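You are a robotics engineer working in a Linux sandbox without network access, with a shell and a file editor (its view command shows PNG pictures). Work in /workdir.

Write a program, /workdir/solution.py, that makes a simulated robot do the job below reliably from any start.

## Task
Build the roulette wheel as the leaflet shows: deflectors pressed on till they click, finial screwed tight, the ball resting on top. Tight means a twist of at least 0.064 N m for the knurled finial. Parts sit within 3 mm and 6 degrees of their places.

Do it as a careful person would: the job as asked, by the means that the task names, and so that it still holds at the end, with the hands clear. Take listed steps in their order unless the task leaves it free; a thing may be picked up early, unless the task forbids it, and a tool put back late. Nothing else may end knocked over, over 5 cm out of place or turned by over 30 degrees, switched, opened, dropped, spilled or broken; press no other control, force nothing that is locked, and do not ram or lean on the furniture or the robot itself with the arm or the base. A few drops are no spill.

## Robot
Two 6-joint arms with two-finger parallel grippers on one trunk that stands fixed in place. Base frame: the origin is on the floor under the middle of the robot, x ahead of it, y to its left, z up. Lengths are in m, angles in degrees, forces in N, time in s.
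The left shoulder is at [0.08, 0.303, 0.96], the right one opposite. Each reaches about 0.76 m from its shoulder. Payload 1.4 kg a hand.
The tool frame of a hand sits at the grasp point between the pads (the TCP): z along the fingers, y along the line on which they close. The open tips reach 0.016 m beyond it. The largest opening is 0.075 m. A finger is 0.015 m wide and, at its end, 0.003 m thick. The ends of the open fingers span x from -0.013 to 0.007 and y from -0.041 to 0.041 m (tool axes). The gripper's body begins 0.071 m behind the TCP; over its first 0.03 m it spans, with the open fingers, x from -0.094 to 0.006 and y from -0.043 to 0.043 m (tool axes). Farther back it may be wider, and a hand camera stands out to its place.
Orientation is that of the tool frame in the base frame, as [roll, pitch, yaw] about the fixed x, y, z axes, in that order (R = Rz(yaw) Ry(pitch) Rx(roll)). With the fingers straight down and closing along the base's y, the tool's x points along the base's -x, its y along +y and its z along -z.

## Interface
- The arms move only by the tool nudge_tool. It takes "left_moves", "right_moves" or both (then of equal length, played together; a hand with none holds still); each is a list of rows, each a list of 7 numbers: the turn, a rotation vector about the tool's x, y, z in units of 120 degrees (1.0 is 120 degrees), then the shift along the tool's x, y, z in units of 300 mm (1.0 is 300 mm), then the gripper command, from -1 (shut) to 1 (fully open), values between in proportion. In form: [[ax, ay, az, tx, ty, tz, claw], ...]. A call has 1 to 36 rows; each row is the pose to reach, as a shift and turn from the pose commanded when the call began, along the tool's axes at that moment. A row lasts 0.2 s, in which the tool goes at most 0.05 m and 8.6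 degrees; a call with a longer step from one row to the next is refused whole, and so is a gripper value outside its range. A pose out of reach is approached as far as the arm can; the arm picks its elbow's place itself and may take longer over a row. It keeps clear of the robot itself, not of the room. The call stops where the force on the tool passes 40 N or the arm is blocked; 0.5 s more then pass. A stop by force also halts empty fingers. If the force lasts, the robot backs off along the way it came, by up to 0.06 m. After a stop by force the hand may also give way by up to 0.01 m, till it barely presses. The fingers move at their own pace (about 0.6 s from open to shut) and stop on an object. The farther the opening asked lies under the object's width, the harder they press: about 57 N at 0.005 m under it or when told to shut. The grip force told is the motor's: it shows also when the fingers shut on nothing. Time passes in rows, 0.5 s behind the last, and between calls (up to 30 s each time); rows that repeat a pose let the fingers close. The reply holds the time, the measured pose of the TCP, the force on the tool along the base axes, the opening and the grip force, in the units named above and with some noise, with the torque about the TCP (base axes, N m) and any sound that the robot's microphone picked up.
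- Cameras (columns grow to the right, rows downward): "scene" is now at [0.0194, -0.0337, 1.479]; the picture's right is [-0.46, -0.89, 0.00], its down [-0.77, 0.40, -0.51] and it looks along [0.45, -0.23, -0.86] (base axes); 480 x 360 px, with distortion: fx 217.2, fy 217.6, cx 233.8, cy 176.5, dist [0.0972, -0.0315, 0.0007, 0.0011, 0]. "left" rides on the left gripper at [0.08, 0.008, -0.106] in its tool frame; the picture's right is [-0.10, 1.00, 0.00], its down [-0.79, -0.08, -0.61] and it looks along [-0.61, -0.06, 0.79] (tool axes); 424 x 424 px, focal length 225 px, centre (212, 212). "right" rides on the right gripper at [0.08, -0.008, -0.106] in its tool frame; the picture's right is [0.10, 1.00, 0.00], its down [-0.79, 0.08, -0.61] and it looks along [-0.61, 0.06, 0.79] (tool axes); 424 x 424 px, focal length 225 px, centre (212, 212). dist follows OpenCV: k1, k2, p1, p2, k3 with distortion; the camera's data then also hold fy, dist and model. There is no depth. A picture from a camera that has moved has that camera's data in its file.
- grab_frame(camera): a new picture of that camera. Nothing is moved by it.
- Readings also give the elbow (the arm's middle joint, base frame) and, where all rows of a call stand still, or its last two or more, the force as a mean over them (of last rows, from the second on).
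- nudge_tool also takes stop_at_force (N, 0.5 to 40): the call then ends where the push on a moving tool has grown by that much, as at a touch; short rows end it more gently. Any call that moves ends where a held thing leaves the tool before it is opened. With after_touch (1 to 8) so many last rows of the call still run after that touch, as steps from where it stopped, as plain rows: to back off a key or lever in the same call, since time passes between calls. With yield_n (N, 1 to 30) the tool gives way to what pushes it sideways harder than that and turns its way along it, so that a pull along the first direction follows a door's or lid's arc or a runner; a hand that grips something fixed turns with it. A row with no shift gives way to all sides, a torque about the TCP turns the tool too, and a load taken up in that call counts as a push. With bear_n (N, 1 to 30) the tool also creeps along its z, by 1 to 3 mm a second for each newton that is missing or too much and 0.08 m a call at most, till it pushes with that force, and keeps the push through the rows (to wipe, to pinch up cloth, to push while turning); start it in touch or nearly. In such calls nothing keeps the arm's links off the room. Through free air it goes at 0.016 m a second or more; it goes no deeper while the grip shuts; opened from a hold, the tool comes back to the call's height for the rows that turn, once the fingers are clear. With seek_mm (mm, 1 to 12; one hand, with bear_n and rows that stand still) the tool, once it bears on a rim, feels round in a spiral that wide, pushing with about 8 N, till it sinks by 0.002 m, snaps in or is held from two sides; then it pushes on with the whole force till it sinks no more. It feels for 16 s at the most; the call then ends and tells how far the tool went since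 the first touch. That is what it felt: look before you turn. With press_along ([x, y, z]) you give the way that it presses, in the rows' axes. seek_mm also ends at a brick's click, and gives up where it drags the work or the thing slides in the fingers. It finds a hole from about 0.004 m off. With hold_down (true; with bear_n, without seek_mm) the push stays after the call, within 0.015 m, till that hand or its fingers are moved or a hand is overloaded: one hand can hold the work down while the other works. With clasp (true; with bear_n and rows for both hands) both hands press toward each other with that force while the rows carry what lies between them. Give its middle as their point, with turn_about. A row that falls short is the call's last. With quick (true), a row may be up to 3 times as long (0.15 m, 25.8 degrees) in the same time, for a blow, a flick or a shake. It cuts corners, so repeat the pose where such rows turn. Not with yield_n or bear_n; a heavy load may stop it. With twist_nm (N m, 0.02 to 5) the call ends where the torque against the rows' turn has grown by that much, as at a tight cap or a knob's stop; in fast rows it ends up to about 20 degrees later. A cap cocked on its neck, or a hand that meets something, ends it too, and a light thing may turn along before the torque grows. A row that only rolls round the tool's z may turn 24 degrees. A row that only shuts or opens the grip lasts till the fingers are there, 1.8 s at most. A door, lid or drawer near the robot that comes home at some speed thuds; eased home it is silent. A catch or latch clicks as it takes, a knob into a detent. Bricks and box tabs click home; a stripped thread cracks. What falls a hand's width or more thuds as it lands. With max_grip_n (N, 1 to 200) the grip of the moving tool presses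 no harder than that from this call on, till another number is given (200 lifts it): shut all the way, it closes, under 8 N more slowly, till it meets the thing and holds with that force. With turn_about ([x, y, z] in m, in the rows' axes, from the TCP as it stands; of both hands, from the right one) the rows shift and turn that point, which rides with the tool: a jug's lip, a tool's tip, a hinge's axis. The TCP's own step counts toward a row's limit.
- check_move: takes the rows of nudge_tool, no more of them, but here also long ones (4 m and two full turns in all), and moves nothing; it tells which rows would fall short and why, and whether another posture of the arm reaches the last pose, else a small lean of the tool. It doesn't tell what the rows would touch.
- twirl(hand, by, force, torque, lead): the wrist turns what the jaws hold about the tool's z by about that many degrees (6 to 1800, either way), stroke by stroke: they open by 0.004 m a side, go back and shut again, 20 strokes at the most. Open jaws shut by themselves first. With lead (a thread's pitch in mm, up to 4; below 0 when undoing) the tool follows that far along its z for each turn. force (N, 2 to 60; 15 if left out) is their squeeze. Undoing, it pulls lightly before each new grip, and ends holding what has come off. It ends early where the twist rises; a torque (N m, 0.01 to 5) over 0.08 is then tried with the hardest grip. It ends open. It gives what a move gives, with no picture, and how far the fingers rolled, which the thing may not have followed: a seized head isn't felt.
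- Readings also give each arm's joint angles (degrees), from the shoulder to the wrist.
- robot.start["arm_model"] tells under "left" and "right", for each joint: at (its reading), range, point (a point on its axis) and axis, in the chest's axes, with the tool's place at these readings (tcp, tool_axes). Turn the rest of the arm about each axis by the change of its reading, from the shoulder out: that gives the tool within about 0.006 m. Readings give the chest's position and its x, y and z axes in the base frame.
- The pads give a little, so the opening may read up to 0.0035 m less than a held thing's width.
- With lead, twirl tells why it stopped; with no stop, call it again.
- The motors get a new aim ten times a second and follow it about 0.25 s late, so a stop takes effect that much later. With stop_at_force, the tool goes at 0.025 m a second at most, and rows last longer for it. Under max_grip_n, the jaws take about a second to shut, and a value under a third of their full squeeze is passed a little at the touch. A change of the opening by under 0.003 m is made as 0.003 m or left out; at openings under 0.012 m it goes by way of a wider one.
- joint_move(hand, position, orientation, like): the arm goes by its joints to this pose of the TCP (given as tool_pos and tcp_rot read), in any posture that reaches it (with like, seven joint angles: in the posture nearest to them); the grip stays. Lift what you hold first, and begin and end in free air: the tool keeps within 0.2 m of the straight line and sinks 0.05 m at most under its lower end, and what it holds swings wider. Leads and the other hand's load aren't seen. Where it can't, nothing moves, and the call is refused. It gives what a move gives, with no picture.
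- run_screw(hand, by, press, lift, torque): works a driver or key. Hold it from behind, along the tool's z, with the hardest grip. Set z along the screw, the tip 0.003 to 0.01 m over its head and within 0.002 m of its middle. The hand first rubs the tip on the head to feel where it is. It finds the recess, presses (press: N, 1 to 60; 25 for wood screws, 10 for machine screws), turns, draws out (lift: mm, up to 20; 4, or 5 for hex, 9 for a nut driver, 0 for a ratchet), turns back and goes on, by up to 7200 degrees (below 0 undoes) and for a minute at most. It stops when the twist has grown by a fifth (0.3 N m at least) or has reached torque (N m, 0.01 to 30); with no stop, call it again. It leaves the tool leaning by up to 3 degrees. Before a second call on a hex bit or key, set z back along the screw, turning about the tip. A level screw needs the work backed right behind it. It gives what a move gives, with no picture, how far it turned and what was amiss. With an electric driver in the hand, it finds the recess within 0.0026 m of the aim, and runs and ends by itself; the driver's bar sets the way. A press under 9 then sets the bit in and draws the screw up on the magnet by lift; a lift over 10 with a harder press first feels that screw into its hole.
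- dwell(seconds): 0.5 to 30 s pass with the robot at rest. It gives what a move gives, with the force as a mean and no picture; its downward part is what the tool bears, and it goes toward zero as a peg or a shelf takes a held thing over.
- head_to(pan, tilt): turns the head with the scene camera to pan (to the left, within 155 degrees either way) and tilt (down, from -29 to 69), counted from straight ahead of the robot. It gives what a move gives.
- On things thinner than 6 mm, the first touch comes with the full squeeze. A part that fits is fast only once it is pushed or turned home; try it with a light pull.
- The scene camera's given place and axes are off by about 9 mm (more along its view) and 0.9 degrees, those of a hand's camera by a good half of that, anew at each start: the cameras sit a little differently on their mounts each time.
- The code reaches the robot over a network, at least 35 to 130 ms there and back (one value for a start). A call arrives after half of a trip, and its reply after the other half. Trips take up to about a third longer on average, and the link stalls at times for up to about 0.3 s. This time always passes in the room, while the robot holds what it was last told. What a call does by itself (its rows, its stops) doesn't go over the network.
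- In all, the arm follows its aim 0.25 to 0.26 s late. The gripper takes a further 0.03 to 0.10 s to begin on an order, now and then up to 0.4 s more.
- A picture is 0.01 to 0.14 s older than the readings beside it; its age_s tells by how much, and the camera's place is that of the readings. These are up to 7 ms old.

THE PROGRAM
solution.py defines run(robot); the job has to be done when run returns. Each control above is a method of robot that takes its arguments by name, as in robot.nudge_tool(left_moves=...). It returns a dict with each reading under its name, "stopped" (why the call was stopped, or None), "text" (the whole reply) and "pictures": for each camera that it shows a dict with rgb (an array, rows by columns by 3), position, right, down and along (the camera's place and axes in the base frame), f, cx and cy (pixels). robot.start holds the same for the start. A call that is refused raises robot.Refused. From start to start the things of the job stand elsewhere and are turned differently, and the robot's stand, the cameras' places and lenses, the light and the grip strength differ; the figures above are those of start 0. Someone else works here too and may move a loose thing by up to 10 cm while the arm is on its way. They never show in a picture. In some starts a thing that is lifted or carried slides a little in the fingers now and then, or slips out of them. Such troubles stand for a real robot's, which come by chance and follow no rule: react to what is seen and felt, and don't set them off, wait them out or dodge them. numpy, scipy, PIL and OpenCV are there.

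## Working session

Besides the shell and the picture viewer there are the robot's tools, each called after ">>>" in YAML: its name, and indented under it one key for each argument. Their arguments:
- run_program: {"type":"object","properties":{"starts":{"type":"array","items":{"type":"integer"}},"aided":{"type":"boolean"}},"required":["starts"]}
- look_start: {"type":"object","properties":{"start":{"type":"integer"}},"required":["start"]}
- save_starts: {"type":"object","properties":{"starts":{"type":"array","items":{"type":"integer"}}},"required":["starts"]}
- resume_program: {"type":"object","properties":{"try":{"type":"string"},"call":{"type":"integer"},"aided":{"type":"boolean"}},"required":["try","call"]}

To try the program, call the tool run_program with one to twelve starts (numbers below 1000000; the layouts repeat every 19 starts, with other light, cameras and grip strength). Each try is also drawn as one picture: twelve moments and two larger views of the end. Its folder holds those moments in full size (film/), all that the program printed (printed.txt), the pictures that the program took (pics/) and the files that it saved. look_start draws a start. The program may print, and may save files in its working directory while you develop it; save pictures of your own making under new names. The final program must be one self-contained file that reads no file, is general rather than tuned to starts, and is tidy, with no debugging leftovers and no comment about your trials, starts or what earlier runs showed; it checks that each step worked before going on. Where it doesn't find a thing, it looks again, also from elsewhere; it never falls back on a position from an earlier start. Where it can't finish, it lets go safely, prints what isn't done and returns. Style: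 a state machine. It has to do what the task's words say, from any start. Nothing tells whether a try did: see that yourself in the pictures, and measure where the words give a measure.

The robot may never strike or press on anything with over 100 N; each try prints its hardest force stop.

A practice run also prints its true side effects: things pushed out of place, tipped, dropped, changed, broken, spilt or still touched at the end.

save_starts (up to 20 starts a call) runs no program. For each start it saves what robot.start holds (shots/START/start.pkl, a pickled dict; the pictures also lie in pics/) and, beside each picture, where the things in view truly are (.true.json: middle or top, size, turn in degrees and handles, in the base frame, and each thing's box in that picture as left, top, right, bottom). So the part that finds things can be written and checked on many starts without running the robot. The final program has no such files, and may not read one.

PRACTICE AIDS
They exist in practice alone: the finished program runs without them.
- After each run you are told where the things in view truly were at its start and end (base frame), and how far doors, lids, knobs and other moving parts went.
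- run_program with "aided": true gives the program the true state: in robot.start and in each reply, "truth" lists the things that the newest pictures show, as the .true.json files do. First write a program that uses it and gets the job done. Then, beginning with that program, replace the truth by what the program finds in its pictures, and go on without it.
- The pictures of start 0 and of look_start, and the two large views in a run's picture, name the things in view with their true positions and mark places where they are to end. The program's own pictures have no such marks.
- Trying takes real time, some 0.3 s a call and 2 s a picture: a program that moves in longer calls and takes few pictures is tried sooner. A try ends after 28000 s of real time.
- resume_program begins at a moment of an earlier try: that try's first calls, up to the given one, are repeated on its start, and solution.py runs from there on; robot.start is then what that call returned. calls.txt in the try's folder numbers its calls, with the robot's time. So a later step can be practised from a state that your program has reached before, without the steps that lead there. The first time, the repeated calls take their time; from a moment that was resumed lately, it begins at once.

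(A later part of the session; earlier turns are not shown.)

View /workdir/pics/sheet0.png

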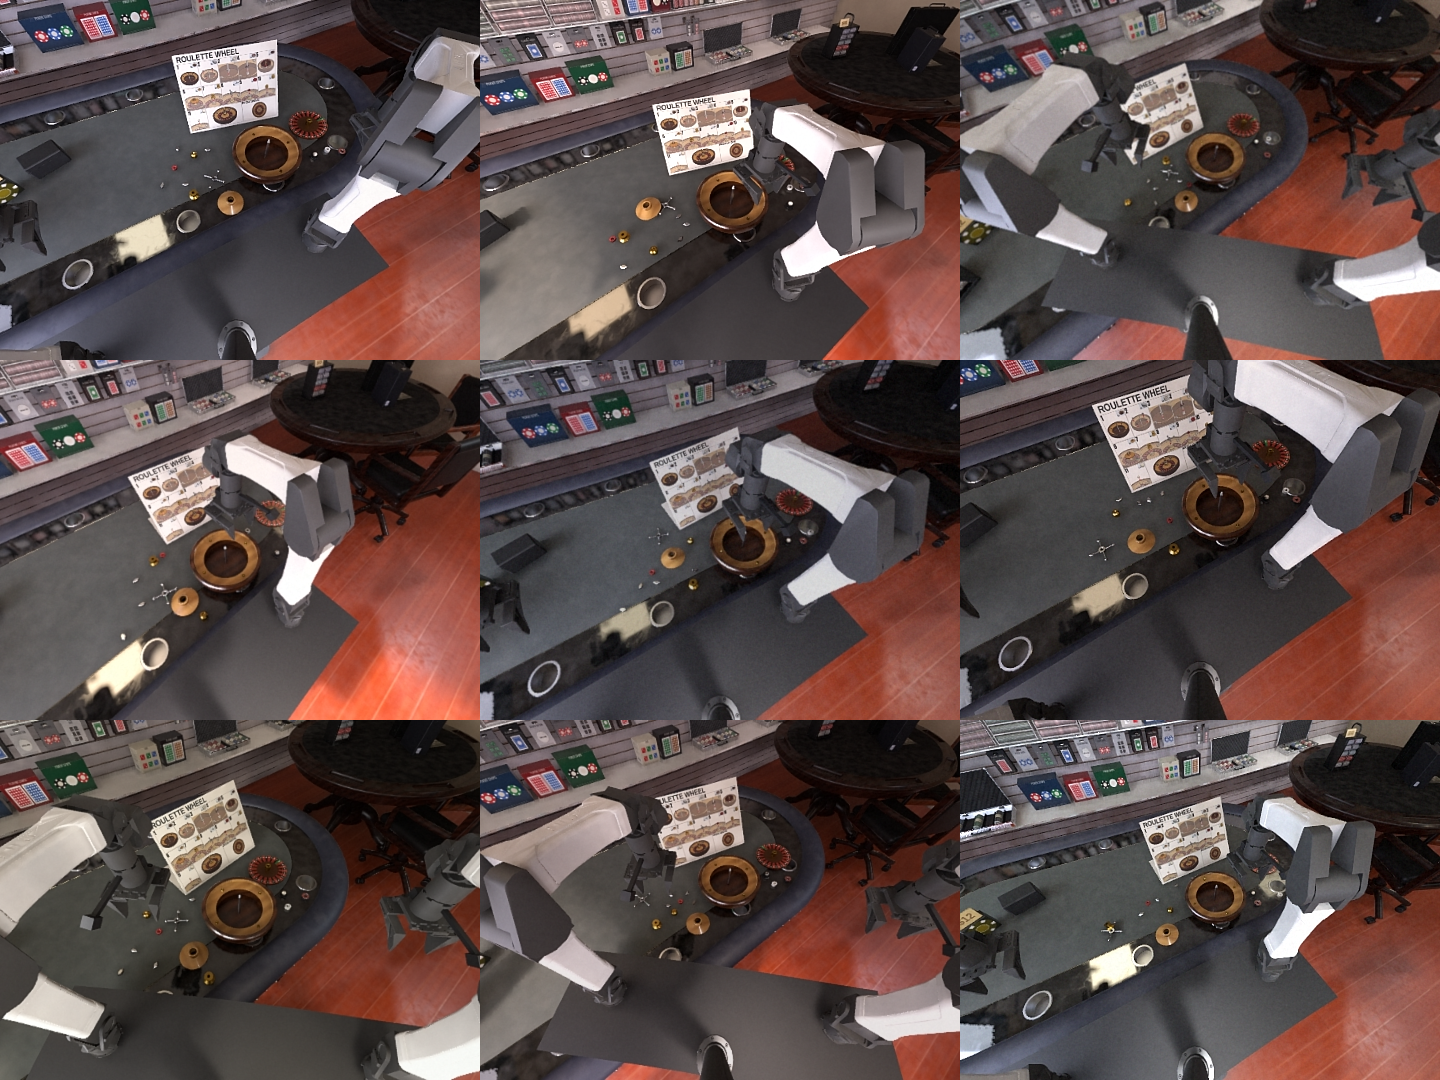

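```bash
cd /workdir && sed -n '100,400p' layouts.txt | grep -v "chip carrier" | cut -c1-110 | sed 's/\[0.0[0-9]*, 0.0[0-9]*, 0.0[0-9]*\] yaw/yaw/'
```

```text
--- 6 [6.3, 54.1] [0.2966, 0.2601, 1.0174] [0.3047, -0.3851, 0.9709] [-0.0, 0.0001, 0.96]
  roulette bowl        [0.498, 0.032, 0.797] [0.278, 0.278, 0.124] yaw -45.0 tilt 0 
  white spacer         [0.548, -0.156, 0.741] yaw -107.0 tilt 0 
  ball bearing         [0.607, -0.227, 0.74] yaw 77.0 tilt 0 
  numbered wheel       [0.738, -0.073, 0.752] [0.17, 0.17, 0.034] yaw -43.0 tilt 0 
  wooden cone          [0.317, 0.171, 0.749] yaw 38.0 tilt 0 
  brass turret         [0.245, 0.106, 0.747] yaw 91.0 tilt 0 
  cross handle         [0.441, 0.263, 0.74] yaw -38.0 tilt 0 
  red collar           [0.39, 0.316, 0.738] yaw 74.0 tilt 0 
  knurled finial       [0.452, 0.38, 0.747] yaw 109.0 tilt 0 
  diamond deflector    [0.312, 0.377, 0.74] yaw 73.0 tilt 0 
  diamond deflector    [0.542, 0.225, 0.74] yaw 100.0 tilt 0 
  diamond deflector    [0.238, 0.391, 0.74] yaw 163.0 tilt 0 
  diamond deflector    [0.27, 0.288, 0.74] yaw -15.0 tilt 0 
--- 7 [6.9, 58.1] [0.3207, 0.2282, 0.9985] [0.2902, -0.4206, 0.9703] [-0.0002, 0.0002, 0.96]
  roulette bowl        [0.554, 0.01, 0.797] [0.278, 0.278, 0.124] yaw -48.0 tilt 0 
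  white spacer         [0.586, -0.202, 0.741] yaw 129.0 tilt 0 
  ball bearing         [0.623, -0.265, 0.74] yaw -68.0 tilt 0 
  numbered wheel       [0.762, -0.201, 0.752] [0.17, 0.17, 0.034] yaw 44.0 tilt 0 
  wooden cone          [0.345, 0.119, 0.749] yaw -50.0 tilt 0 
  brass turret         [0.316, 0.285, 0.747] yaw 176.0 tilt 0 
  cross handle         [0.422, 0.381, 0.74] yaw -166.0 tilt 0 
  red collar           [0.436, 0.214, 0.738] yaw -38.0 tilt 0 
  knurled finial       [0.377, 0.226, 0.747] yaw -60.0 tilt 0 
  diamond deflector    [0.464, 0.265, 0.74] yaw 52.0 tilt 0 
  diamond deflector    [0.407, 0.263, 0.74] yaw 94.0 tilt 0 
  diamond deflector    [0.482, 0.193, 0.74] yaw 155.0 tilt 0 
  diamond deflector    [0.439, 0.153, 0.74] yaw 161.0 tilt 0 
--- 8 [-25.7, 55.2] [0.3169, 0.3471, 0.9723] [0.3113, -0.3966, 0.973] [-0.0, -0.0, 0.9599]
  roulette bowl        [0.425, -0.33, 0.797] [0.278, 0.278, 0.124] yaw -90.0 tilt 0 
  white spacer         [0.314, -0.624, 0.741] yaw 161.0 tilt 0 
  ball bearing         [0.322, -0.503, 0.74] yaw 180.0 tilt 0 
  numbered wheel       [0.526, -0.684, 0.752] [0.17, 0.17, 0.034] yaw -3.0 tilt 0 
  wooden cone          [0.364, -0.064, 0.749] yaw -120.0 tilt 0 
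  brass turret         [0.505, 0.145, 0.754] yaw -130.0 tilt 28 
  cross handle         [0.482, 0.142, 0.74] yaw -163.0 tilt 0 
  red collar           [0.551, -0.038, 0.738] yaw 138.0 tilt 0 
  roulette ball        [0.374, -0.513, 0.753] yaw -61.0 tilt 0 
  knurled finial       [0.464, -0.119, 0.747] yaw -117.0 tilt 0 
  diamond deflector    [0.548, -0.084, 0.74] yaw -164.0 tilt 0 
  diamond deflector    [0.507, 0.007, 0.74] yaw -85.0 tilt 0 
  ball stand           [0.374, -0.513, 0.741] yaw -61.0 tilt 0 
  roulette leaflet     [0.738, -0.345, 0.868] [0.42, 0.193, 0.265] yaw -86.0 tilt 0 
--- 9 [-16.7, 63.9] [0.3148, 0.3514, 0.9694] [0.2414, -0.3481, 0.9725] [0.0001, -0.0001, 0.9602]
  roulette bowl        [0.446, -0.32, 0.797] [0.278, 0.278, 0.124] yaw -87.0 tilt 0 
  white spacer         [0.433, -0.596, 0.741] yaw 105.0 tilt 0 
  ball bearing         [0.305, -0.555, 0.74] yaw 125.0 tilt 0 
  numbered wheel       [0.601, -0.649, 0.752] [0.17, 0.17, 0.034] yaw 105.0 tilt 0 
  wooden cone          [0.438, -0.068, 0.756] yaw 70.0 tilt 9 
  brass turret         [0.601, -0.092, 0.747] yaw 179.0 tilt 0 
  cross handle         [0.502, -0.121, 0.74] yaw -92.0 tilt 0 
  red collar           [0.509, -0.027, 0.738] yaw -147.0 tilt 0 
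  roulette ball        [0.386, -0.509, 0.753] yaw -88.0 tilt 0 
  knurled finial       [0.316, -0.062, 0.747] yaw 155.0 tilt 0 
  diamond deflector    [0.607, -0.033, 0.74] yaw -48.0 tilt 0 
  diamond deflector    [0.406, -0.123, 0.74] yaw -66.0 tilt 0 
  diamond deflector    [0.423, 0.034, 0.74] yaw -105.0 tilt 0 
  ball stand           [0.386, -0.509, 0.741] yaw -88.0 tilt 0 
--- 10 [-27.5, 60.1] [0.3055, 0.3817, 0.9708] [0.3091, -0.2445, 0.9729] [-0.0003, -0.0001, 0.9601]
  roulette bowl        [0.513, -0.334, 0.797] [0.278, 0.278, 0.124] yaw -88.0 tilt 0 
  white spacer         [0.351, -0.579, 0.741] yaw -137.0 tilt 0 
  ball bearing         [0.435, -0.591, 0.74] yaw -79.0 tilt 0 
  numbered wheel       [0.567, -0.615, 0.752] [0.17, 0.17, 0.034] yaw -84.0 tilt 0 
  wooden cone          [0.367, -0.099, 0.749] yaw 11.0 tilt 0 
  brass turret         [0.449, 0.03, 0.753] yaw 158.0 tilt 23 
  cross handle         [0.616, -0.077, 0.74] yaw 10.0 tilt 0 
  red collar           [0.512, -0.059, 0.738] yaw 36.0 tilt 0 
  roulette ball        [0.369, -0.528, 0.753] yaw -92.0 tilt 0 
  knurled finial       [0.585, -0.003, 0.747] yaw 161.0 tilt 0 
  diamond deflector    [0.522, -0.121, 0.74] yaw -21.0 tilt 0 
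  diamond deflector    [0.467, 0.142, 0.74] yaw -23.0 tilt 0 
  diamond deflector    [0.448, 0.049, 0.74] yaw -21.0 tilt 0 
  ball stand           [0.369, -0.528, 0.741] yaw -92.0 tilt 0 
  price card           [0.628, 0.675, 0.96] yaw -62.0 tilt 0 
--- 11 [-21.2, 60.7] [0.316, 0.3472, 0.9717] [0.2975, -0.3655, 1.0319] [0.0001, 0.0001, 0.96]
  roulette bowl        [0.375, -0.33, 0.797] [0.278, 0.278, 0.124] yaw -90.0 tilt 0 
  white spacer         [0.281, -0.501, 0.741] yaw -170.0 tilt 0 
  ball bearing         [0.271, -0.556, 0.74] yaw -18.0 tilt 0 
  numbered wheel       [0.467, -0.676, 0.752] [0.17, 0.17, 0.034] yaw -174.0 tilt 0 
  wooden cone          [0.386, -0.095, 0.756] yaw -162.0 tilt 8 
  brass turret         [0.542, -0.062, 0.752] yaw 176.0 tilt 20 
  cross handle         [0.509, -0.111, 0.741] yaw -78.0 tilt 1 
  red collar           [0.421, 0.001, 0.738] yaw -93.0 tilt 0 
  roulette ball        [0.334, -0.535, 0.753] yaw -101.0 tilt 0 
  knurled finial       [0.346, 0.056, 0.747] yaw -32.0 tilt 0 
  diamond deflector    [0.511, -0.014, 0.74] yaw -155.0 tilt 0 
  diamond deflector    [0.47, 0.117, 0.74] yaw -30.0 tilt 0 
  diamond deflector    [0.443, 0.039, 0.74] yaw 10.0 tilt 0 
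  ball stand           [0.334, -0.535, 0.741] yaw -101.0 tilt 0 
--- 12 [-28.3, 53.1] [0.3172, 0.3502, 0.9734] [0.2645, -0.3587, 0.9729] [0.0, 0.0002, 0.9602]
  roulette bowl        [0.409, -0.33, 0.797] [0.278, 0.278, 0.124] yaw -88.0 tilt 0 
  white spacer         [0.332, -0.606, 0.741] yaw 21.0 tilt 0 
  ball bearing         [0.252, -0.585, 0.74] yaw -14.0 tilt 0 
  numbered wheel       [0.483, -0.623, 0.752] [0.17, 0.17, 0.034] yaw -97.0 tilt 0 
  wooden cone          [0.49, -0.049, 0.755] yaw 139.0 tilt 7 
  brass turret         [0.467, 0.107, 0.747] yaw 163.0 tilt 0 
  cross handle         [0.47, -0.115, 0.741] yaw -90.0 tilt 0 
  red collar           [0.374, 0.051, 0.738] yaw 105.0 tilt 0 
  roulette ball        [0.323, -0.543, 0.753] yaw -85.0 tilt 0 
  knurled finial       [0.286, -0.038, 0.747] yaw 12.0 tilt 0 
  diamond deflector    [0.392, -0.148, 0.74] yaw -81.0 tilt 0 
  diamond deflector    [0.474, 0.048, 0.74] yaw 132.0 tilt 0 
  diamond deflector    [0.417, 0.112, 0.74] yaw -119.0 tilt 0 
  diamond deflector    [0.37, -0.063, 0.74] yaw 98.0 tilt 0 
  ball stand           [0.323, -0.543, 0.741] yaw -85.0 tilt 0 
--- 13 [-0.3, 56.5] [0.2308, 0.4942, 0.971] [0.2868, -0.4247, 0.9699] [0.0, 0.0001, 0.9601]
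  roulette bowl        [0.554, -0.002, 0.797] [0.278, 0.278, 0.124] yaw -45.0 tilt 0 
  white spacer         [0.663, -0.283, 0.741] yaw 37.0 tilt 0 
  ball bearing         [0.678, -0.218, 0.74] yaw 46.0 tilt 0 
  numbered wheel       [0.772, -0.138, 0.752] [0.17, 0.17, 0.034] yaw -45.0 tilt 0 
  wooden cone          [0.339, 0.088, 0.749] yaw -36.0 tilt 0 
  brass turret         [0.283, 0.238, 0.747] yaw -116.0 tilt 0 
  cross handle         [0.452, 0.195, 0.74] yaw 24.0 tilt 0 
  red collar           [0.418, 0.337, 0.738] yaw 91.0 tilt 0 
  knurled finial       [0.516, 0.244, 0.747] yaw -133.0 tilt 0 
  diamond deflector    [0.478, 0.359, 0.74] yaw 92.0 tilt 0 
  diamond deflector    [0.351, 0.257, 0.74] yaw 126.0 tilt 0 
  diamond deflector    [0.393, 0.275, 0.74] yaw 142.0 tilt 0 
  diamond deflector    [0.308, 0.29, 0.74] yaw 68.0 tilt 0 
  card case            [0.247, 0.817, 0.77] [0.13, 0.08, 0.07] yaw -25.0 tilt 0 
--- 14 [-28.5, 53.4] [0.3167, 0.3505, 0.9709] [0.2577, -0.298, 1.0034] [0.0001, 0.0, 0.9601]
  roulette bowl        [0.429, -0.329, 0.797] [0.278, 0.278, 0.124] yaw -89.0 tilt 0 
  white spacer         [0.322, -0.518, 0.741] yaw -84.0 tilt 0 
  ball bearing         [0.32, -0.571, 0.74] yaw 11.0 tilt 0 
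  numbered wheel       [0.447, -0.64, 0.752] [0.17, 0.17, 0.034] yaw -86.0 tilt 0 
  wooden cone          [0.323, -0.11, 0.749] yaw -94.0 tilt 0 
  brass turret         [0.424, -0.037, 0.747] yaw 173.0 tilt 0 
  cross handle         [0.481, -0.122, 0.74] yaw -85.0 tilt 0 
  red collar           [0.619, -0.002, 0.738] yaw -117.0 tilt 0 
  roulette ball        [0.39, -0.507, 0.753] yaw -84.0 tilt 0 
  knurled finial       [0.59, -0.119, 0.747] yaw 151.0 tilt 0 
  diamond deflector    [0.534, 0.012, 0.74] yaw -28.0 tilt 0 
  diamond deflector    [0.408, -0.116, 0.74] yaw -78.0 tilt 0 
  diamond deflector    [0.391, 0.066, 0.74] yaw -87.0 tilt 0 
  diamond deflector    [0.432, 0.038, 0.74] yaw -79.0 tilt 0 
  ball stand           [0.39, -0.507, 0.741] yaw -84.0 tilt 0 
--- 15 [-43.9, 65.4] [0.3153, 0.3472, 0.9712] [0.289, -0.3769, 0.9725] [-0.0, -0.0, 0.9601]
  roulette bowl        [0.375, -0.38, 0.797] [0.278, 0.278, 0.124] yaw -90.0 tilt 0 
  white spacer         [0.338, -0.559, 0.741] yaw -76.0 tilt 0 
  ball bearing         [0.298, -0.679, 0.74] yaw -31.0 tilt 0 
  numbered wheel       [0.444, -0.718, 0.752] [0.17, 0.17, 0.034] yaw -169.0 tilt 0 
  wooden cone          [0.325, -0.126, 0.749] yaw -59.0 tilt 0 
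  brass turret         [0.523, -0.015, 0.747] yaw 5.0 tilt 0 
  cross handle         [0.514, -0.181, 0.74] yaw -100.0 tilt 0 
  red collar           [0.407, 0.037, 0.738] yaw 24.0 tilt 0 
  roulette ball        [0.295, -0.596, 0.753] yaw -97.0 tilt 0 
  knurled finial       [0.551, -0.179, 0.748] yaw -53.0 tilt 90 
  diamond deflector    [0.575, -0.087, 0.74] yaw 179.0 tilt 0 
  diamond deflector    [0.44, -0.081, 0.74] yaw 49.0 tilt 0 
  diamond deflector    [0.352, 0.048, 0.74] yaw -29.0 tilt 0 
  ball stand           [0.295, -0.596, 0.741] yaw -97.0 tilt 0 
  roulette leaflet     [0.673, -0.481, 0.868] [0.42, 0.193, 0.265] yaw -85.0 tilt 0 
--- 16 [-30.9, 54.6] [0.3147, 0.3559, 0.9928] [0.3024, -0.415, 0.9733] [-0.0, -0.0002, 0.96]
  roulette bowl        [0.425, -0.33, 0.797] [0.278, 0.278, 0.124] yaw -90.0 tilt 0 
  white spacer         [0.404, -0.558, 0.741] yaw -102.0 tilt 0 
  ball bearing         [0.307, -0.555, 0.74] yaw 15.0 tilt 0 
  numbered wheel       [0.523, -0.651, 0.752] [0.17, 0.17, 0.034] yaw -177.0 tilt 0 
  wooden cone          [0.354, -0.079, 0.749] yaw 74.0 tilt 0 
  brass turret         [0.517, -0.058, 0.747] yaw -99.0 tilt 0 
  cross handle         [0.5, -0.132, 0.74] yaw 1.0 tilt 0 
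  red collar           [0.597, 0.054, 0.738] yaw 17.0 tilt 0 
  roulette ball        [0.358, -0.542, 0.753] yaw -88.0 tilt 0 
  knurled finial       [0.402, 0.087, 0.747] yaw 21.0 tilt 0 
  diamond deflector    [0.606, -0.123, 0.74] yaw -157.0 tilt 0 
  diamond deflector    [0.484, -0.001, 0.74] yaw -90.0 tilt 0 
  diamond deflector    [0.576, -0.077, 0.74] yaw -151.0 tilt 0 
  diamond deflector    [0.483, 0.035, 0.74] yaw 179.0 tilt 0 
  ball stand           [0.358, -0.542, 0.741] yaw -88.0 tilt 0 
  price card           [0.578, 0.675, 0.96] yaw -62.0 tilt 0 
--- 17 [-29.4, 59.2] [0.3115, 0.3704, 0.9709] [0.2795, -0.2783, 0.9732] [0.0, 0.0001, 0.96]
  roulette bowl        [0.475, -0.33, 0.797] [0.278, 0.278, 0.124] yaw -90.0 tilt 0 
  ball bearing         [0.348, -0.518, 0.74] yaw -33.0 tilt 0 
  numbered wheel       [0.588, -0.67, 0.752] [0.17, 0.17, 0.034] yaw -43.0 tilt 0 
  wooden cone          [0.581, -0.073, 0.758] yaw -162.0 tilt 10 
  brass turret         [0.38, -0.074, 0.747] yaw -2.0 tilt 0 
  cross handle         [0.554, -0.106, 0.741] yaw -104.0 tilt 1 
  red collar           [0.554, 0.029, 0.738] yaw 55.0 tilt 0 
  roulette ball        [0.421, -0.549, 0.753] yaw -83.0 tilt 0 
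  knurled finial       [0.408, 0.003, 0.747] yaw -118.0 tilt 0 
  diamond deflector    [0.481, 0.035, 0.74] yaw 83.0 tilt 0 
  diamond deflector    [0.656, -0.066, 0.74] yaw 4.0 tilt 0 
  diamond deflector    [0.542, 0.112, 0.74] yaw -130.0 tilt 0 
  diamond deflector    [0.475, -0.056, 0.74] yaw -163.0 tilt 0 
  ball stand           [0.421, -0.549, 0.741] yaw -83.0 tilt 0 
  price card           [0.628, 0.675, 0.96] yaw -62.0 tilt 0 
--- 18 [-28.2, 58.8] [0.2735, 0.0131, 0.9734] [0.3071, -0.3499, 0.9984] [0.0001, 0.0, 0.96]
  roulette bowl        [0.375, -0.33, 0.797] [0.278, 0.278, 0.124] yaw -90.0 tilt 0 
  white spacer         [0.321, -0.601, 0.741] yaw -87.0 tilt 0 
  ball bearing         [0.319, -0.655, 0.74] yaw -78.0 tilt 0 
  numbered wheel       [0.473, -0.578, 0.752] [0.17, 0.17, 0.034] yaw -93.0 tilt 0 
  wooden cone          [0.346, -0.107, 0.755] yaw 157.0 tilt 7 
  brass turret         [0.51, -0.148, 0.747] yaw -115.0 tilt 0 
  cross handle         [0.42, -0.126, 0.741] yaw -78.0 tilt 0 
  roulette ball        [0.283, -0.505, 0.753] yaw -88.0 tilt 0 
  knurled finial       [0.387, 0.08, 0.747] yaw -13.0 tilt 0 
  diamond deflector    [0.5, 0.038, 0.74] yaw -81.0 tilt 0 
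  diamond deflector    [0.526, -0.088, 0.74] yaw 82.0 tilt 0 
  diamond deflector    [0.602, 0.034, 0.74] yaw 12.0 tilt 0 
  diamond deflector    [0.357, 0.003, 0.74] yaw -42.0 tilt 0 
  ball stand           [0.283, -0.505, 0.741] yaw -88.0 tilt 0 
  roulette leaflet     [0.714, -0.296, 0.868] [0.42, 0.193, 0.265] yaw -81.0 tilt 0 
```

View /workdir/pics/sheet1.png

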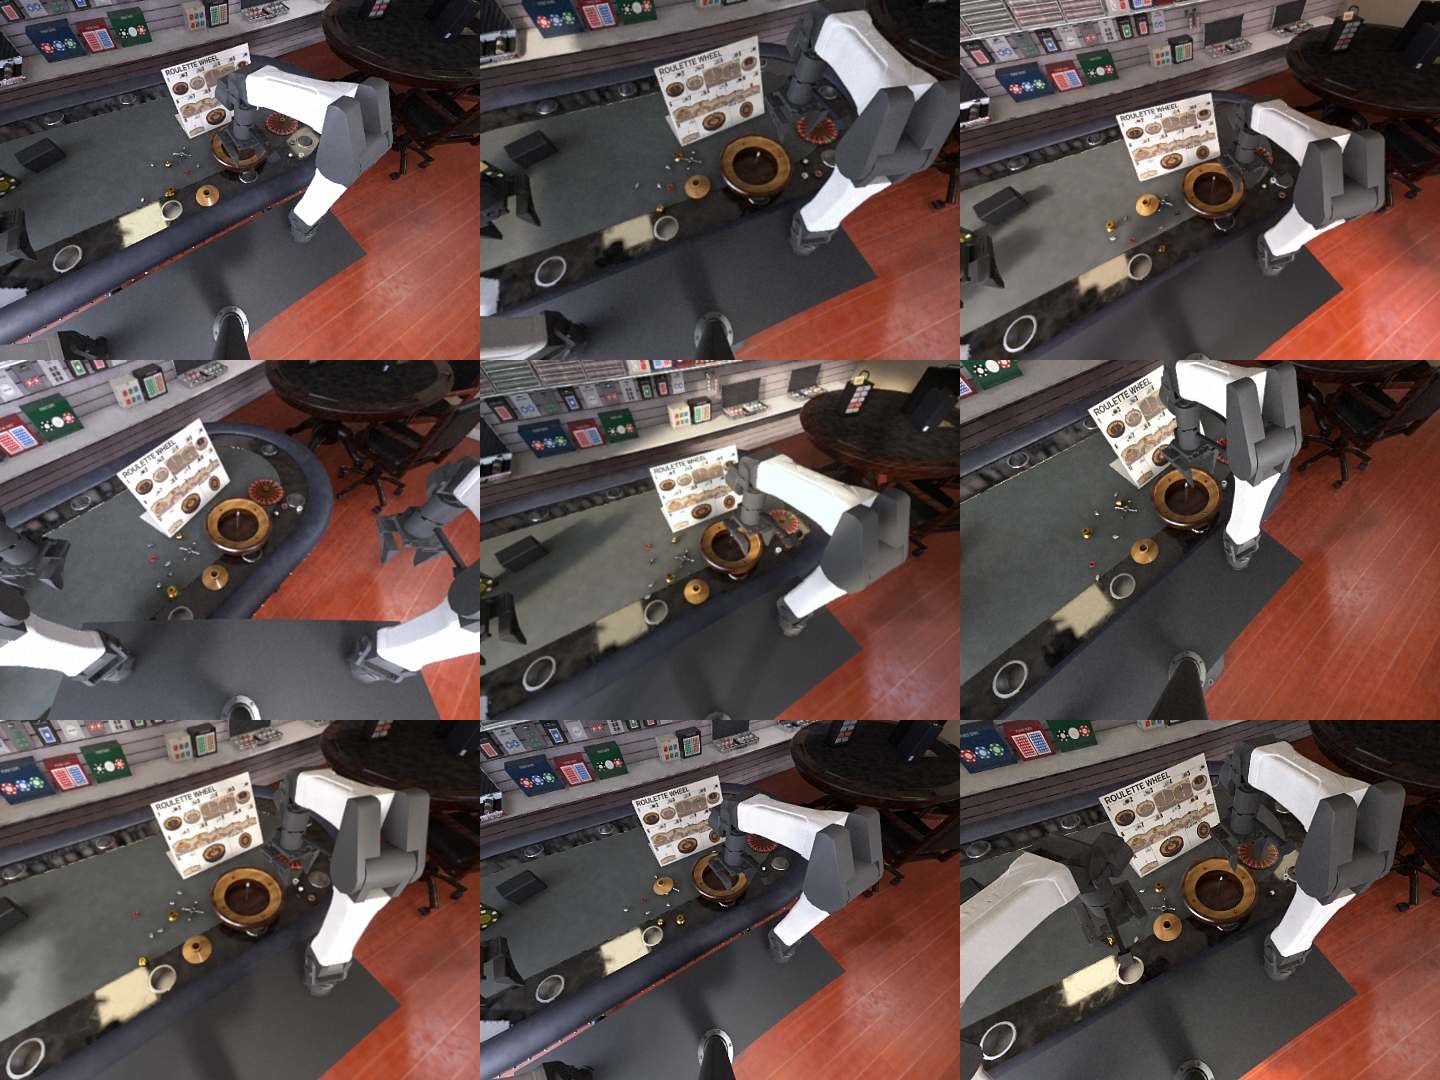

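```bash
mkdir -p /workdir/dev && cd /workdir/dev && cat > lib0.py <<'EOF'
import math, pickle, time
import numpy as np, cv2
from scipy.spatial.transform import Rotation as Rot

def rpy(v): return Rot.from_euler('xyz', v, degrees=True).as_matrix()
def rotv(v): return Rot.from_rotvec(np.radians(v)).as_matrix()
def down(yaw=0.0, pitch=0.0):
    """fingers down; yaw=0: camera on the robot's side. pitch>0 tips fingers forward (away from camera)."""
    return rotv([0,0,yaw]) @ rotv([0,-pitch,0]) @ rpy([180,0,180])

class Arm:
    def __init__(s, robot, side, log):
        s.r=robot; s.side=side; s.log=log; s.grip=1.0
        s.take(robot.start); s.cp=s.p.copy(); s.cR=s.R.copy()
    def take(s, rep):
        s.rep=rep
        s.p=np.array(rep[s.side+'_tool_pos']); s.R=rpy(rep[s.side+'_tcp_rot'])
        s.F=np.array(rep[s.side+'_force']); s.w=rep[s.side+'_gripper_width']
        s.q=np.array(rep[s.side+'_joint angles'])
    def rows(s, p, R, step=0.04, ang=7.5, grip=None, n=None):
        g=s.grip if grip is None else grip
        d=s.cR.T@(np.array(p)-s.cp); rv=Rot.from_matrix(s.cR.T@R).as_rotvec(degrees=True)
        n=n or max(1,math.ceil(np.linalg.norm(d)/step),math.ceil(np.linalg.norm(rv)/ang))
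        return [list(rv*k/n/120)+list(d*k/n/0.3)+[g] for k in range(1,n+1)]
    def go(s, p, R=None, step=0.04, grip=None, hold=0, **kw):
        R=s.cR if R is None else R
        rows=s.rows(p,R,step,grip=grip); rows+= [rows[-1]]*hold
        if grip is not None: s.grip=grip
        rep=s.r.nudge_tool(**{s.side+'_moves':rows},**kw)
        s.take(rep); s.cp=np.array(p,float); s.cR=R
        s.log.append(('go',s.side,s.cp.copy(),s.cR.copy(),rep))
        print(s.side,'cmd',np.round(s.cp,4),'err mm',np.round((s.p-s.cp)*1e3,1),'rot err',np.round(Rot.from_matrix(s.R@s.cR.T).as_rotvec(degrees=True),1),'F',s.F,'q',s.q,rep['stopped'],list(rep.get('pictures',{})),rep['clock'])
        return rep
    def snap(s):
        rep=s.r.grab_frame(camera=s.side); s.log.append(('snap',s.side,s.cp.copy(),s.cR.copy(),rep)); return rep
EOF
cat > e1.py <<'EOF'
def run(robot):
    log=[]
    A=Arm(robot,'right',log)
    print(A.go([0.30,-0.35,1.02],down(0))['text'])
    print(A.snap()['text'])
    # leaflet about (0.72,-0.35), camera is to look at it
    for y in (-0.22,-0.32,-0.42,-0.52):
        A.go([0.56,y,1.06],down(0,45),hold=2); A.snap()
    for y in (-0.52,-0.42,-0.32,-0.22):
        A.go([0.56,y,0.98],down(0,45),hold=2); A.snap()
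    A.go([0.40,-0.35,1.0],down(0,0))
    pickle.dump(log,open('log.pkl','wb'))
EOF
cat lib0.py e1.py > ../solution.py
```

```text
(no output)
```

>>> run_program:
  starts: [0]
  aided: true

```text
start 0: the program ran to its end; ended at 19 s after 19 calls; force stops 0; side effects: none; picture: runs/003_start0/film.png
truly, at the start (base frame, m): roulette bowl middle [0.434, -0.383, 0.797], turned -90.0 degrees; white spacer middle [0.35, -0.636, 0.741], turned 166.0 degrees; ball bearing middle [0.315, -0.682, 0.74], turned -172.0 degrees; numbered wheel middle [0.505, -0.65, 0.752], turned -94.0 degrees; wooden cone middle [0.319, -0.162, 0.749], turned -94.0 degrees; brass turret middle [0.41, -0.05, 0.747], turned 104.0 degrees; cross handle middle [0.44, -0.15, 0.74], turned 177.0 degrees; red collar middle [0.562, -0.026, 0.738], turned -53.0 degrees; roulette ball middle [0.35, -0.57, 0.753], turned -119.0 degrees; knurled finial middle [0.581, -0.119, 0.747], turned -111.0 degrees; diamond deflector middle [0.468, -0.038, 0.74], turned 63.0 degrees; diamond deflector middle [0.504, 0.044, 0.74], turned 151.0 degrees; ball stand middle [0.35, -0.57, 0.741], turned -119.0 degrees; brown chip carrier middle [0.556, 0.67, 0.87], turned -60.0 degrees
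truly, at the end (base frame, m): roulette bowl middle [0.434, -0.383, 0.797], turned -90.0 degrees; numbered wheel middle [0.505, -0.65, 0.752], turned -94.0 degrees; wooden cone middle [0.319, -0.162, 0.749], turned -94.0 degrees; brass turret middle [0.41, -0.05, 0.747], turned 104.0 degrees; cross handle middle [0.44, -0.15, 0.74], turned 177.0 degrees; red collar middle [0.562, -0.026, 0.738], turned -53.0 degrees; roulette ball middle [0.35, -0.57, 0.753], turned -119.0 degrees; knurled finial middle [0.581, -0.119, 0.747], turned -111.0 degrees; diamond deflector middle [0.468, -0.038, 0.74], turned 63.0 degrees; diamond deflector middle [0.649, -0.068, 0.74], turned 177.0 degrees; diamond deflector middle [0.504, 0.044, 0.74], turned 151.0 degrees; diamond deflector middle [0.583, -0.184, 0.74], turned -116.0 degrees; ball stand middle [0.35, -0.57, 0.741], turned -119.0 degrees; roulette leaflet middle [0.755, -0.378, 0.868], turned -103.0 degrees; brown chip carrier middle [0.556, 0.67, 0.87], turned -60.0 degrees
right cmd [ 0.3  -0.35  1.02] err mm [-0.2 -0.1 -1.1] rot err [ 0.1 -0.3  0. ] F [-2.5 -0.3 -1.7] q [-10.1   3.8   0.   91.8  84.1  89.9 -10. ] None [] 1.8
clock: 1.8
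left_tool_pos: [0.3163, 0.3475, 0.9707]
left_tcp_rot: [179.5, -0.3, -179.9]
left_force: [0.2, -0.1, 0.1]
left_ft_torque: [0.03, 0.01, 0.02]
left_gripper_width: 0.075
left_gripper_force: 0.0
left_joint angles: [-8.7, 7.2, 0.0, 99.1, 73.9, 90.5, -8.6]
left_elbow: [0.1131, 0.3082, 1.2221]
right_tool_pos: [0.2998, -0.3501, 1.0189]
right_tcp_rot: [179.9, 0.3, -180.0]
right_force: [-2.5, -0.3, -1.7]
right_ft_torque: [-0.03, -0.02, 0.07]
right_gripper_width: 0.075
right_gripper_force: 0.0
right_joint angles: [-10.1, 3.8, 0.0, 91.8, 84.1, 89.9, -10.0]
right_elbow: [0.097, -0.3061, 1.2229]
right joints allow a turn about the tool's z of: [130.0, -110.0]
chest position: [0.0, -0.0, 0.9599]
chest axes: [[1.0, 0.0001, 0.0], [-0.0001, 1.0, 0.0], [0.0, 0.0, 1.0]]
head pan, tilt: [-27.3, 59.6]
taken
right cmd [ 0.56 -0.22  1.06] err mm [-3.2 -1.7 -1.5] rot err [0.1 0.3 0.2] F [-1.5 -1.3 -1.5] q [10.8 22.6  0.  68.1 45.1 97.5  7.7] None [] 4.6
right cmd [ 0.56 -0.32  1.06] err mm [-0.3 -0.3 -3. ] rot err [ 0.1  0.2 -0.3] F [1.1 0.2 0.1] q [-2.8 21.1  0.  70.6 43.4 88.2 -1.7] None [] 6.3
right cmd [ 0.56 -0.42  1.06] err mm [-1.  -0.8  0. ] rot err [-0.  -0.3 -0.3] F [-1.8 -0.2 -1.6] q [-16.3  25.4   0.   63.9  46.5  78.7 -11.4] None [] 8.0
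right cmd [ 0.56 -0.52  1.06] err mm [-0.1  0.3  1.8] rot err [-0.1 -0.5 -0.2] F [-1.7  0.4 -1.4] q [-28.   38.7   0.   42.1  57.2  70.7 -20.3] None [] 9.8
right cmd [ 0.56 -0.52  0.98] err mm [ 0.1 -0.2 -2.6] rot err [ 0.3  0.2 -0.1] F [ 2.1 -1.7  0.2] q [-28.   34.2   0.   68.7  35.9  70.6 -20.4] None [] 11.6
right cmd [ 0.56 -0.42  0.98] err mm [-0.6 -0.8 -1.9] rot err [0.3 0.2 0.3] F [1.3 0.  0.9] q [-16.4  24.3   0.   84.   28.1  78.2 -11.8] None [] 13.3
right cmd [ 0.56 -0.32  0.98] err mm [-0.3 -0.3 -3.4] rot err [0.1 0.3 0.1] F [ 0.9 -0.4  1.1] q [-2.9 20.4  0.  90.  25.  87.7 -2.1] None [] 15.0
right cmd [ 0.56 -0.22  0.98] err mm [-0.7 -0.2  0.5] rot err [ 0.2 -0.3  0.2] F [ 0.7 -1.  -0.3] q [10.9 21.3  0.  88.1 25.7 97.4  7.7] None [] 16.8
right cmd [ 0.4  -0.35  1.  ] err mm [-0.7  0.9  0.9] rot err [ 0.1 -0.2 -0.3] F [-0.4  0.8 -0.1] q [-7.4 26.4  0.  67.1 86.3 89.8 -7.2] None [] 18.9
```

```bash
cd /workdir && ls -R runs/003_start0 | head -80; cat runs/003_start0/calls.txt | cut -c1-200
```

```text
runs/003_start0:
calls.txt
film
film.png
log.pkl
pics
printed.txt
solution.py

runs/003_start0/film:
00_0s.png
01_0s.png
02_6s.png
03_6s.png
04_6s.png
05_12s.png
06_12s.png
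07_17s.png
08_17s.png
09_17s.png
10_19s.png
11_19s.png

runs/003_start0/pics:
000_left.json
000_left.png
000_right.json
000_right.png
000_scene.json
000_scene.png
002_right.json
002_right.png
004_right.json
004_right.png
007_right.json
007_right.png
009_right.json
009_right.png
011_right.json
011_right.png
014_right.json
014_right.png
016_right.json
016_right.png
018_right.json
018_right.png
021_right.json
021_right.png
1 1.8 s nudge_tool
2 1.9 s grab_frame
3 4.6 s nudge_tool
4 4.7 s grab_frame
5 6.3 s nudge_tool
6 6.4 s grab_frame
7 8.0 s nudge_tool
8 8.1 s grab_frame
9 9.8 s nudge_tool
10 9.9 s grab_frame
11 11.6 s nudge_tool
12 11.7 s grab_frame
13 13.3 s nudge_tool
14 13.4 s grab_frame
15 15.0 s nudge_tool
16 15.1 s grab_frame
17 16.8 s nudge_tool
18 16.9 s grab_frame
19 18.9 s nudge_tool
```

View /workdir/runs/003_start0/film.png

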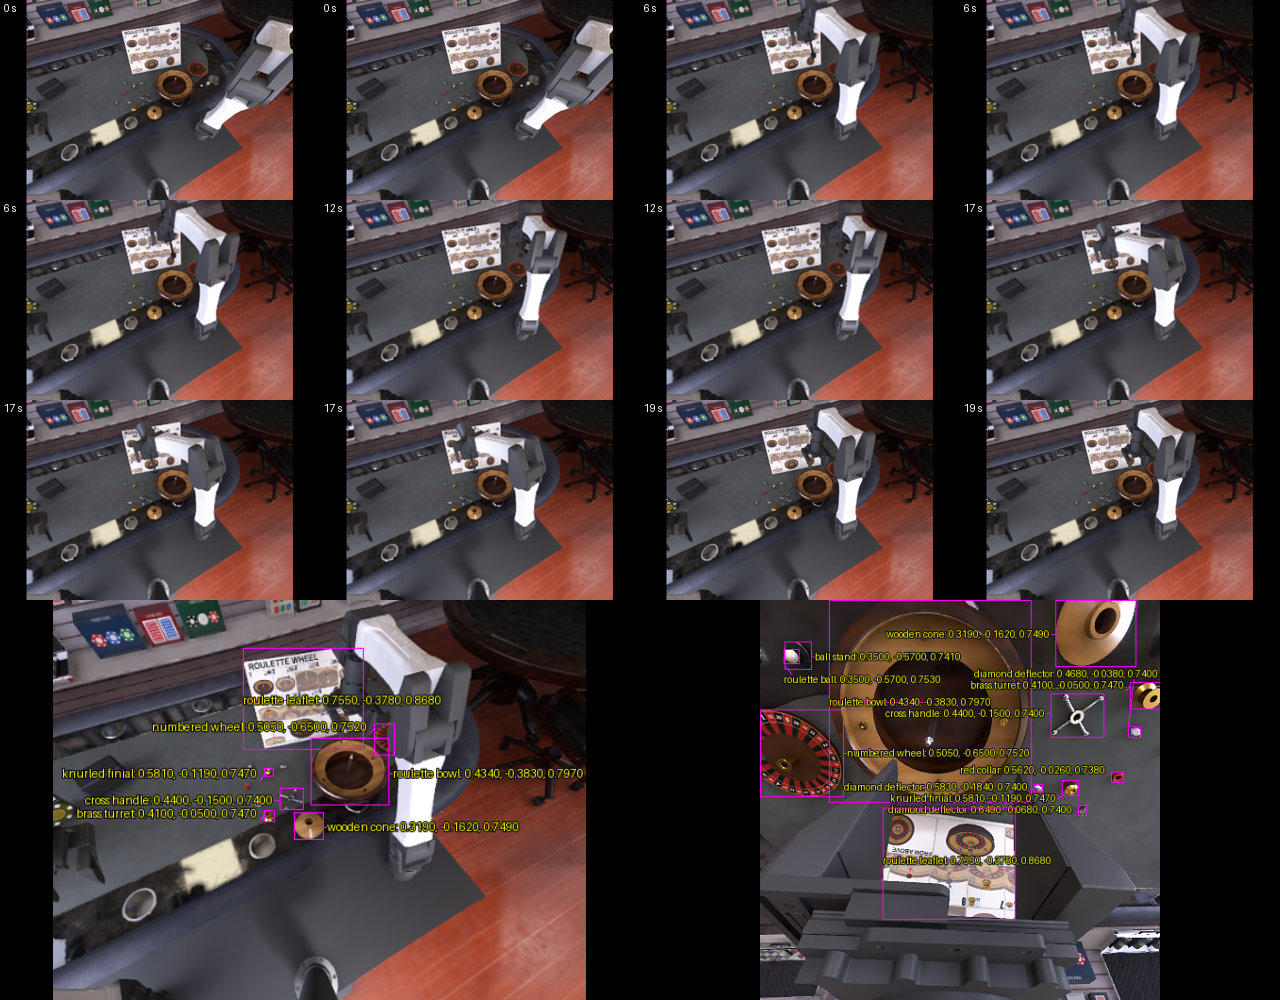

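```bash
cd /workdir && python3 -c "
import cv2,numpy as np,glob
fs=sorted(glob.glob('runs/003_start0/pics/*_right.png'))[2:]
ims=[cv2.rotate(cv2.imread(f),cv2.ROTATE_180) for f in fs]
cv2.imwrite('pics/leaf.png',np.vstack([np.hstack(ims[:4]),np.hstack(ims[4:][::-1])]))
"
```

```text
(no output)
```

View /workdir/pics/leaf.png

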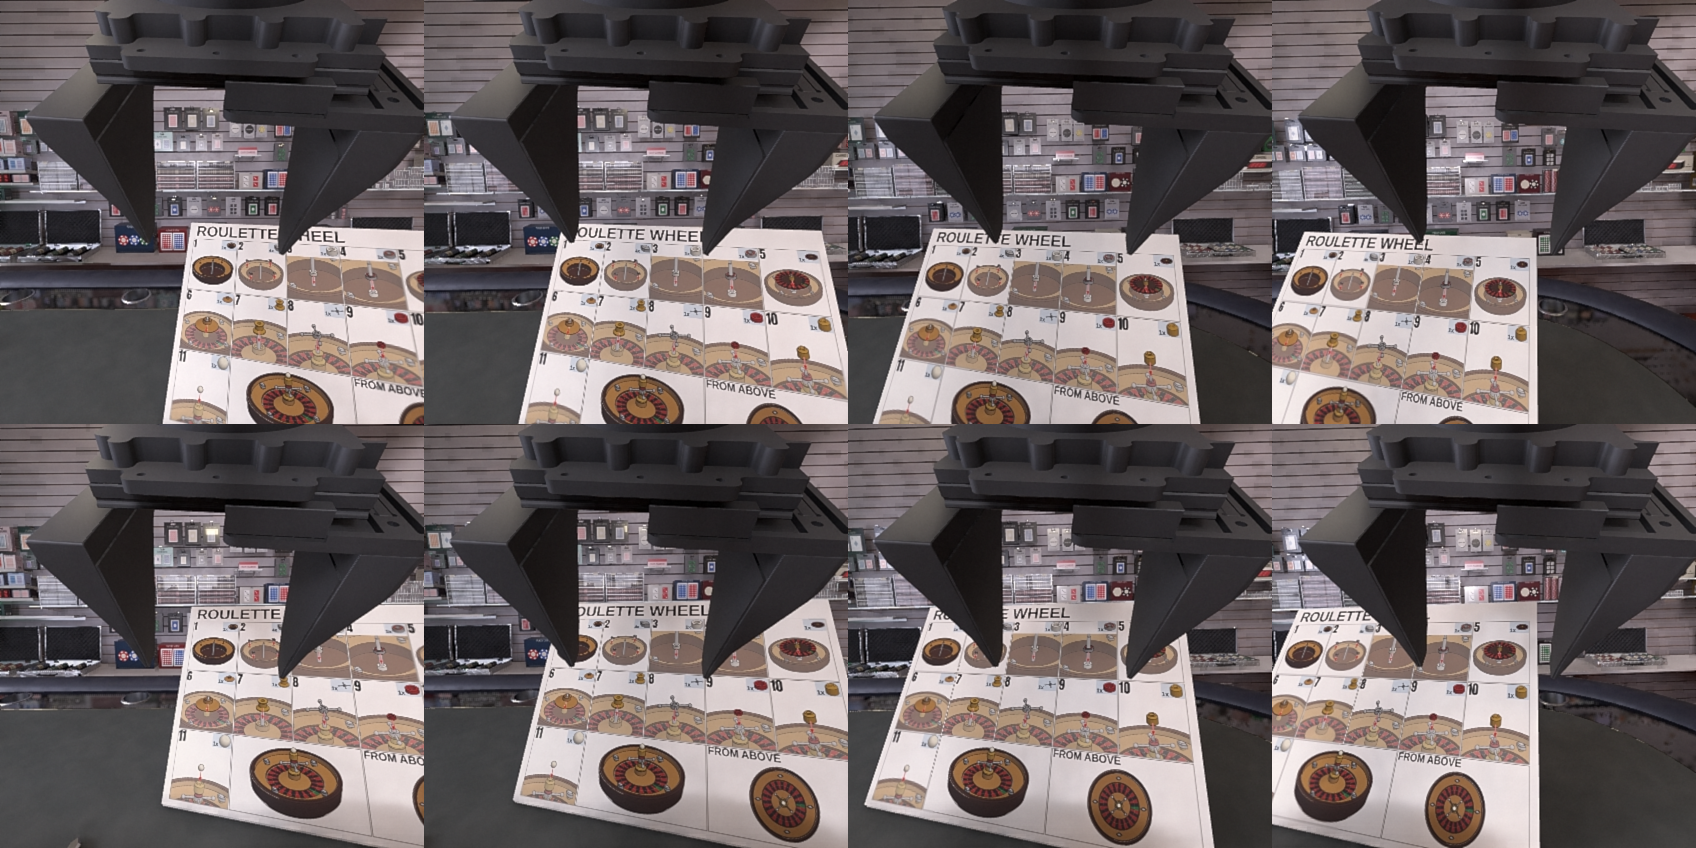

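```bash
cd /workdir/dev && cat > e2.py <<'EOF'
def run(robot):
    log=[]
    A=Arm(robot,'right',log)
    A.go([0.40,-0.35,1.05],down(0))
    c=np.array([0.755,-0.378,0]); a=math.radians(-13)
    n=np.array([math.cos(a),math.sin(a),0]); u=np.array([-math.sin(a),math.cos(a),0])
    def at(uu,z,gap=0.035): return c+uu*u+n*(-0.0965+(z-0.735)*0.364-gap)+[0,0,z]
    us=[0.16,0.08,0,-0.08,-0.16]
    A.go(at(0.16,1.03,0.08),down(-13,40))
    for uu in us:
        A.go(at(uu,1.02,0.0),down(-13,40),hold=1); A.snap()
    A.go(at(-0.16,1.02,0.04))
    for uu in us[::-1]:
        A.go(at(uu,0.92),down(-13,40),hold=1); A.snap()
    for uu in us:
        A.go(at(uu,0.86),down(-13,20),hold=1); A.snap()
    A.go(at(-0.16,1.0,0.08))
    A.go([0.40,-0.35,1.05],down(0,0))
    pickle.dump(log,open('log.pkl','wb'))
EOF
sed -i 's/A.go(at(uu,0.86),down(-13,20),hold=1); A.snap()/A.go(at(uu,0.88,0.04),down(-13,25),hold=1); A.snap()/' e2.py
cat lib0.py e2.py > ../solution.py
```

```text
(no output)
```

>>> run_program:
  starts: [0]
  aided: true

```text
start 0: the program ran to its end; ended at 29 s after 35 calls; force stops 0; side effects: none; picture: runs/004_start0/film.png
truly, at the start (base frame, m): roulette bowl middle [0.434, -0.383, 0.797], turned -90.0 degrees; white spacer middle [0.35, -0.636, 0.741], turned 166.0 degrees; ball bearing middle [0.315, -0.682, 0.74], turned -172.0 degrees; numbered wheel middle [0.505, -0.65, 0.752], turned -94.0 degrees; wooden cone middle [0.319, -0.162, 0.749], turned -94.0 degrees; brass turret middle [0.41, -0.05, 0.747], turned 104.0 degrees; cross handle middle [0.44, -0.15, 0.74], turned 177.0 degrees; red collar middle [0.562, -0.026, 0.738], turned -53.0 degrees; roulette ball middle [0.35, -0.57, 0.753], turned -119.0 degrees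; knurled finial middle [0.581, -0.119, 0.747], turned -111.0 degrees; diamond deflector middle [0.468, -0.038, 0.74], turned 63.0 degrees; diamond deflector middle [0.504, 0.044, 0.74], turned 151.0 degrees; ball stand middle [0.35, -0.57, 0.741], turned -119.0 degrees; brown chip carrier middle [0.556, 0.67, 0.87], turned -60.0 degrees
truly, at the end (base frame, m): roulette bowl middle [0.434, -0.383, 0.797], turned -90.0 degrees; white spacer middle [0.35, -0.636, 0.741], turned 166.0 degrees; ball bearing middle [0.315, -0.682, 0.74], turned -172.0 degrees; numbered wheel middle [0.505, -0.65, 0.752], turned -94.0 degrees; wooden cone middle [0.319, -0.162, 0.749], turned -94.0 degrees; brass turret middle [0.41, -0.05, 0.747], turned 104.0 degrees; cross handle middle [0.44, -0.15, 0.74], turned 177.0 degrees; red collar middle [0.562, -0.026, 0.738], turned -53.0 degrees; roulette ball middle [0.35, -0.57, 0.753], turned -119.0 degrees; knurled finial middle [0.581, -0.119, 0.747], turned -111.0 degrees; diamond deflector middle [0.468, -0.038, 0.74], turned 63.0 degrees; diamond deflector middle [0.504, 0.044, 0.74], turned 151.0 degrees; ball stand middle [0.35, -0.57, 0.741], turned -119.0 degrees; brown chip carrier middle [0.556, 0.67, 0.87], turned -60.0 degrees
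t cmd [ 0.7441 -0.4576  1.02  ] err mm [-153.4  -74.3   -8. ] rot err [-0.8 -0.7 -0.5] F [-0.5 -1.1  0.4] q [-24.9  50.1   0.   31.9  57.6  83.   -9.1] None [] 9.1
right cmd [ 0.7261 -0.5355  1.02  ] err mm [-145.4  -29.1  -16.1] rot err [-0.3  0.3 -0.4] F [-1.3  1.4 -0.4] q [-28.7  57.8   0.   18.3  65.   80.6 -12.1] None [] 10.2
right cmd [ 0.6871 -0.5265  1.02  ] err mm [-144.6  -29.1  -13.4] rot err [-0.3  0.3 -0.4] F [ 3.2 -1.6  2. ] q [-30.   38.    0.   53.8  49.5  79.7 -13.1] None [] 11.2
right cmd [ 0.6565 -0.5195  0.92  ] err mm [-144.8  -29.2  -15.4] rot err [-0.3  0.4 -0.3] F [ 2.2 -0.3 -0.5] q [-31.2  31.3   0.   87.9  22.4  79.  -14.2] None [] 12.6
right cmd [ 0.6745 -0.4415  0.92  ] err mm [-145.5  -31.4  -15.7] rot err [-0.4 -0.  -0. ] F [ 1.3 -1.6  0.7] q [-21.4  27.    0.   94.9  18.3  84.9  -6.6] None [] 14.1
right cmd [ 0.6925 -0.3636  0.92  ] err mm [-145.2  -30.9  -16.5] rot err [-0.4 -0.   0.2] F [ 1.   0.5 -0.4] q [-10.5  26.2   0.   96.3  17.5  91.8   1.5] None [] 15.5
right cmd [ 0.7105 -0.2856  0.92  ] err mm [-145.4  -30.7  -12.8] rot err [-0.5 -0.6 -0. ] F [-0.6 -0.9 -0.7] q [ 0.2 27.9  0.  93.1 19.1 98.8  9.8] None [] 16.9
right cmd [ 0.7285 -0.2077  0.92  ] err mm [-145.2  -31.3  -13.5] rot err [-0.4 -0.5  0.1] F [-1.7  1.  -0.3] q [  9.9  33.7   0.   83.8  24.2 104.9  17.5] None [] 18.4
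right cmd [ 0.7094 -0.2033  0.88  ] err mm [-145.7  -28.9  -13.8] rot err [-0.7 -0.7  0.3] F [-3.  -0.9 -0.5] q [ 9.2 43.3  0.  71.8 40.9 99.8 19.7] None [] 19.7
right cmd [ 0.6914 -0.2812  0.88  ] err mm [-143.7  -30.   -15.4] rot err [-0.6 -0.2 -0.3] F [1.3 0.  0.1] q [-0.3 38.2  0.  80.9 36.3 96.  11.5] None [] 21.3
right cmd [ 0.6734 -0.3592  0.88  ] err mm [-144.7  -30.7  -15.6] rot err [-0.6 -0.1 -0.2] F [ 1.2 -0.8  0.1] q [-10.5  35.7   0.   85.1  34.1  91.6   2.2] None [] 22.6
right cmd [ 0.6554 -0.4371  0.88  ] err mm [-144.6  -30.8  -10.4] rot err [-0.8 -0.7 -0.4] F [-1.1  0.5 -0.1] q [-20.7  35.5   0.   84.3  34.4  87.3  -6.9] None [] 24.0
right cmd [ 0.6374 -0.5151  0.88  ] err mm [-144.4  -29.8  -11.3] rot err [-0.7 -0.6 -0.2] F [-1.   2.3 -0.1] q [-30.4  39.8   0.   77.2  38.1  83.1 -15.9] None [] 25.5
right cmd [ 0.641  -0.5159  1.    ] err mm [-145.4  -29.8  -11.3] rot err [-0.8 -0.7 -0.2] F [-4.4  2.8 -2.4] q [-30.3  40.9   0.   48.   66.1  83.2 -15.8] None [] 27.1
right cmd [ 0.4  -0.35  1.05] err mm [-144.1  -30.3  -15.5] rot err [-0.3 -0.3  0.1] F [ 1.4 -1.   1.6] q [-18.3  -3.4   0.   95.4  87.6  90.2 -18.4] None [] 29.3
```

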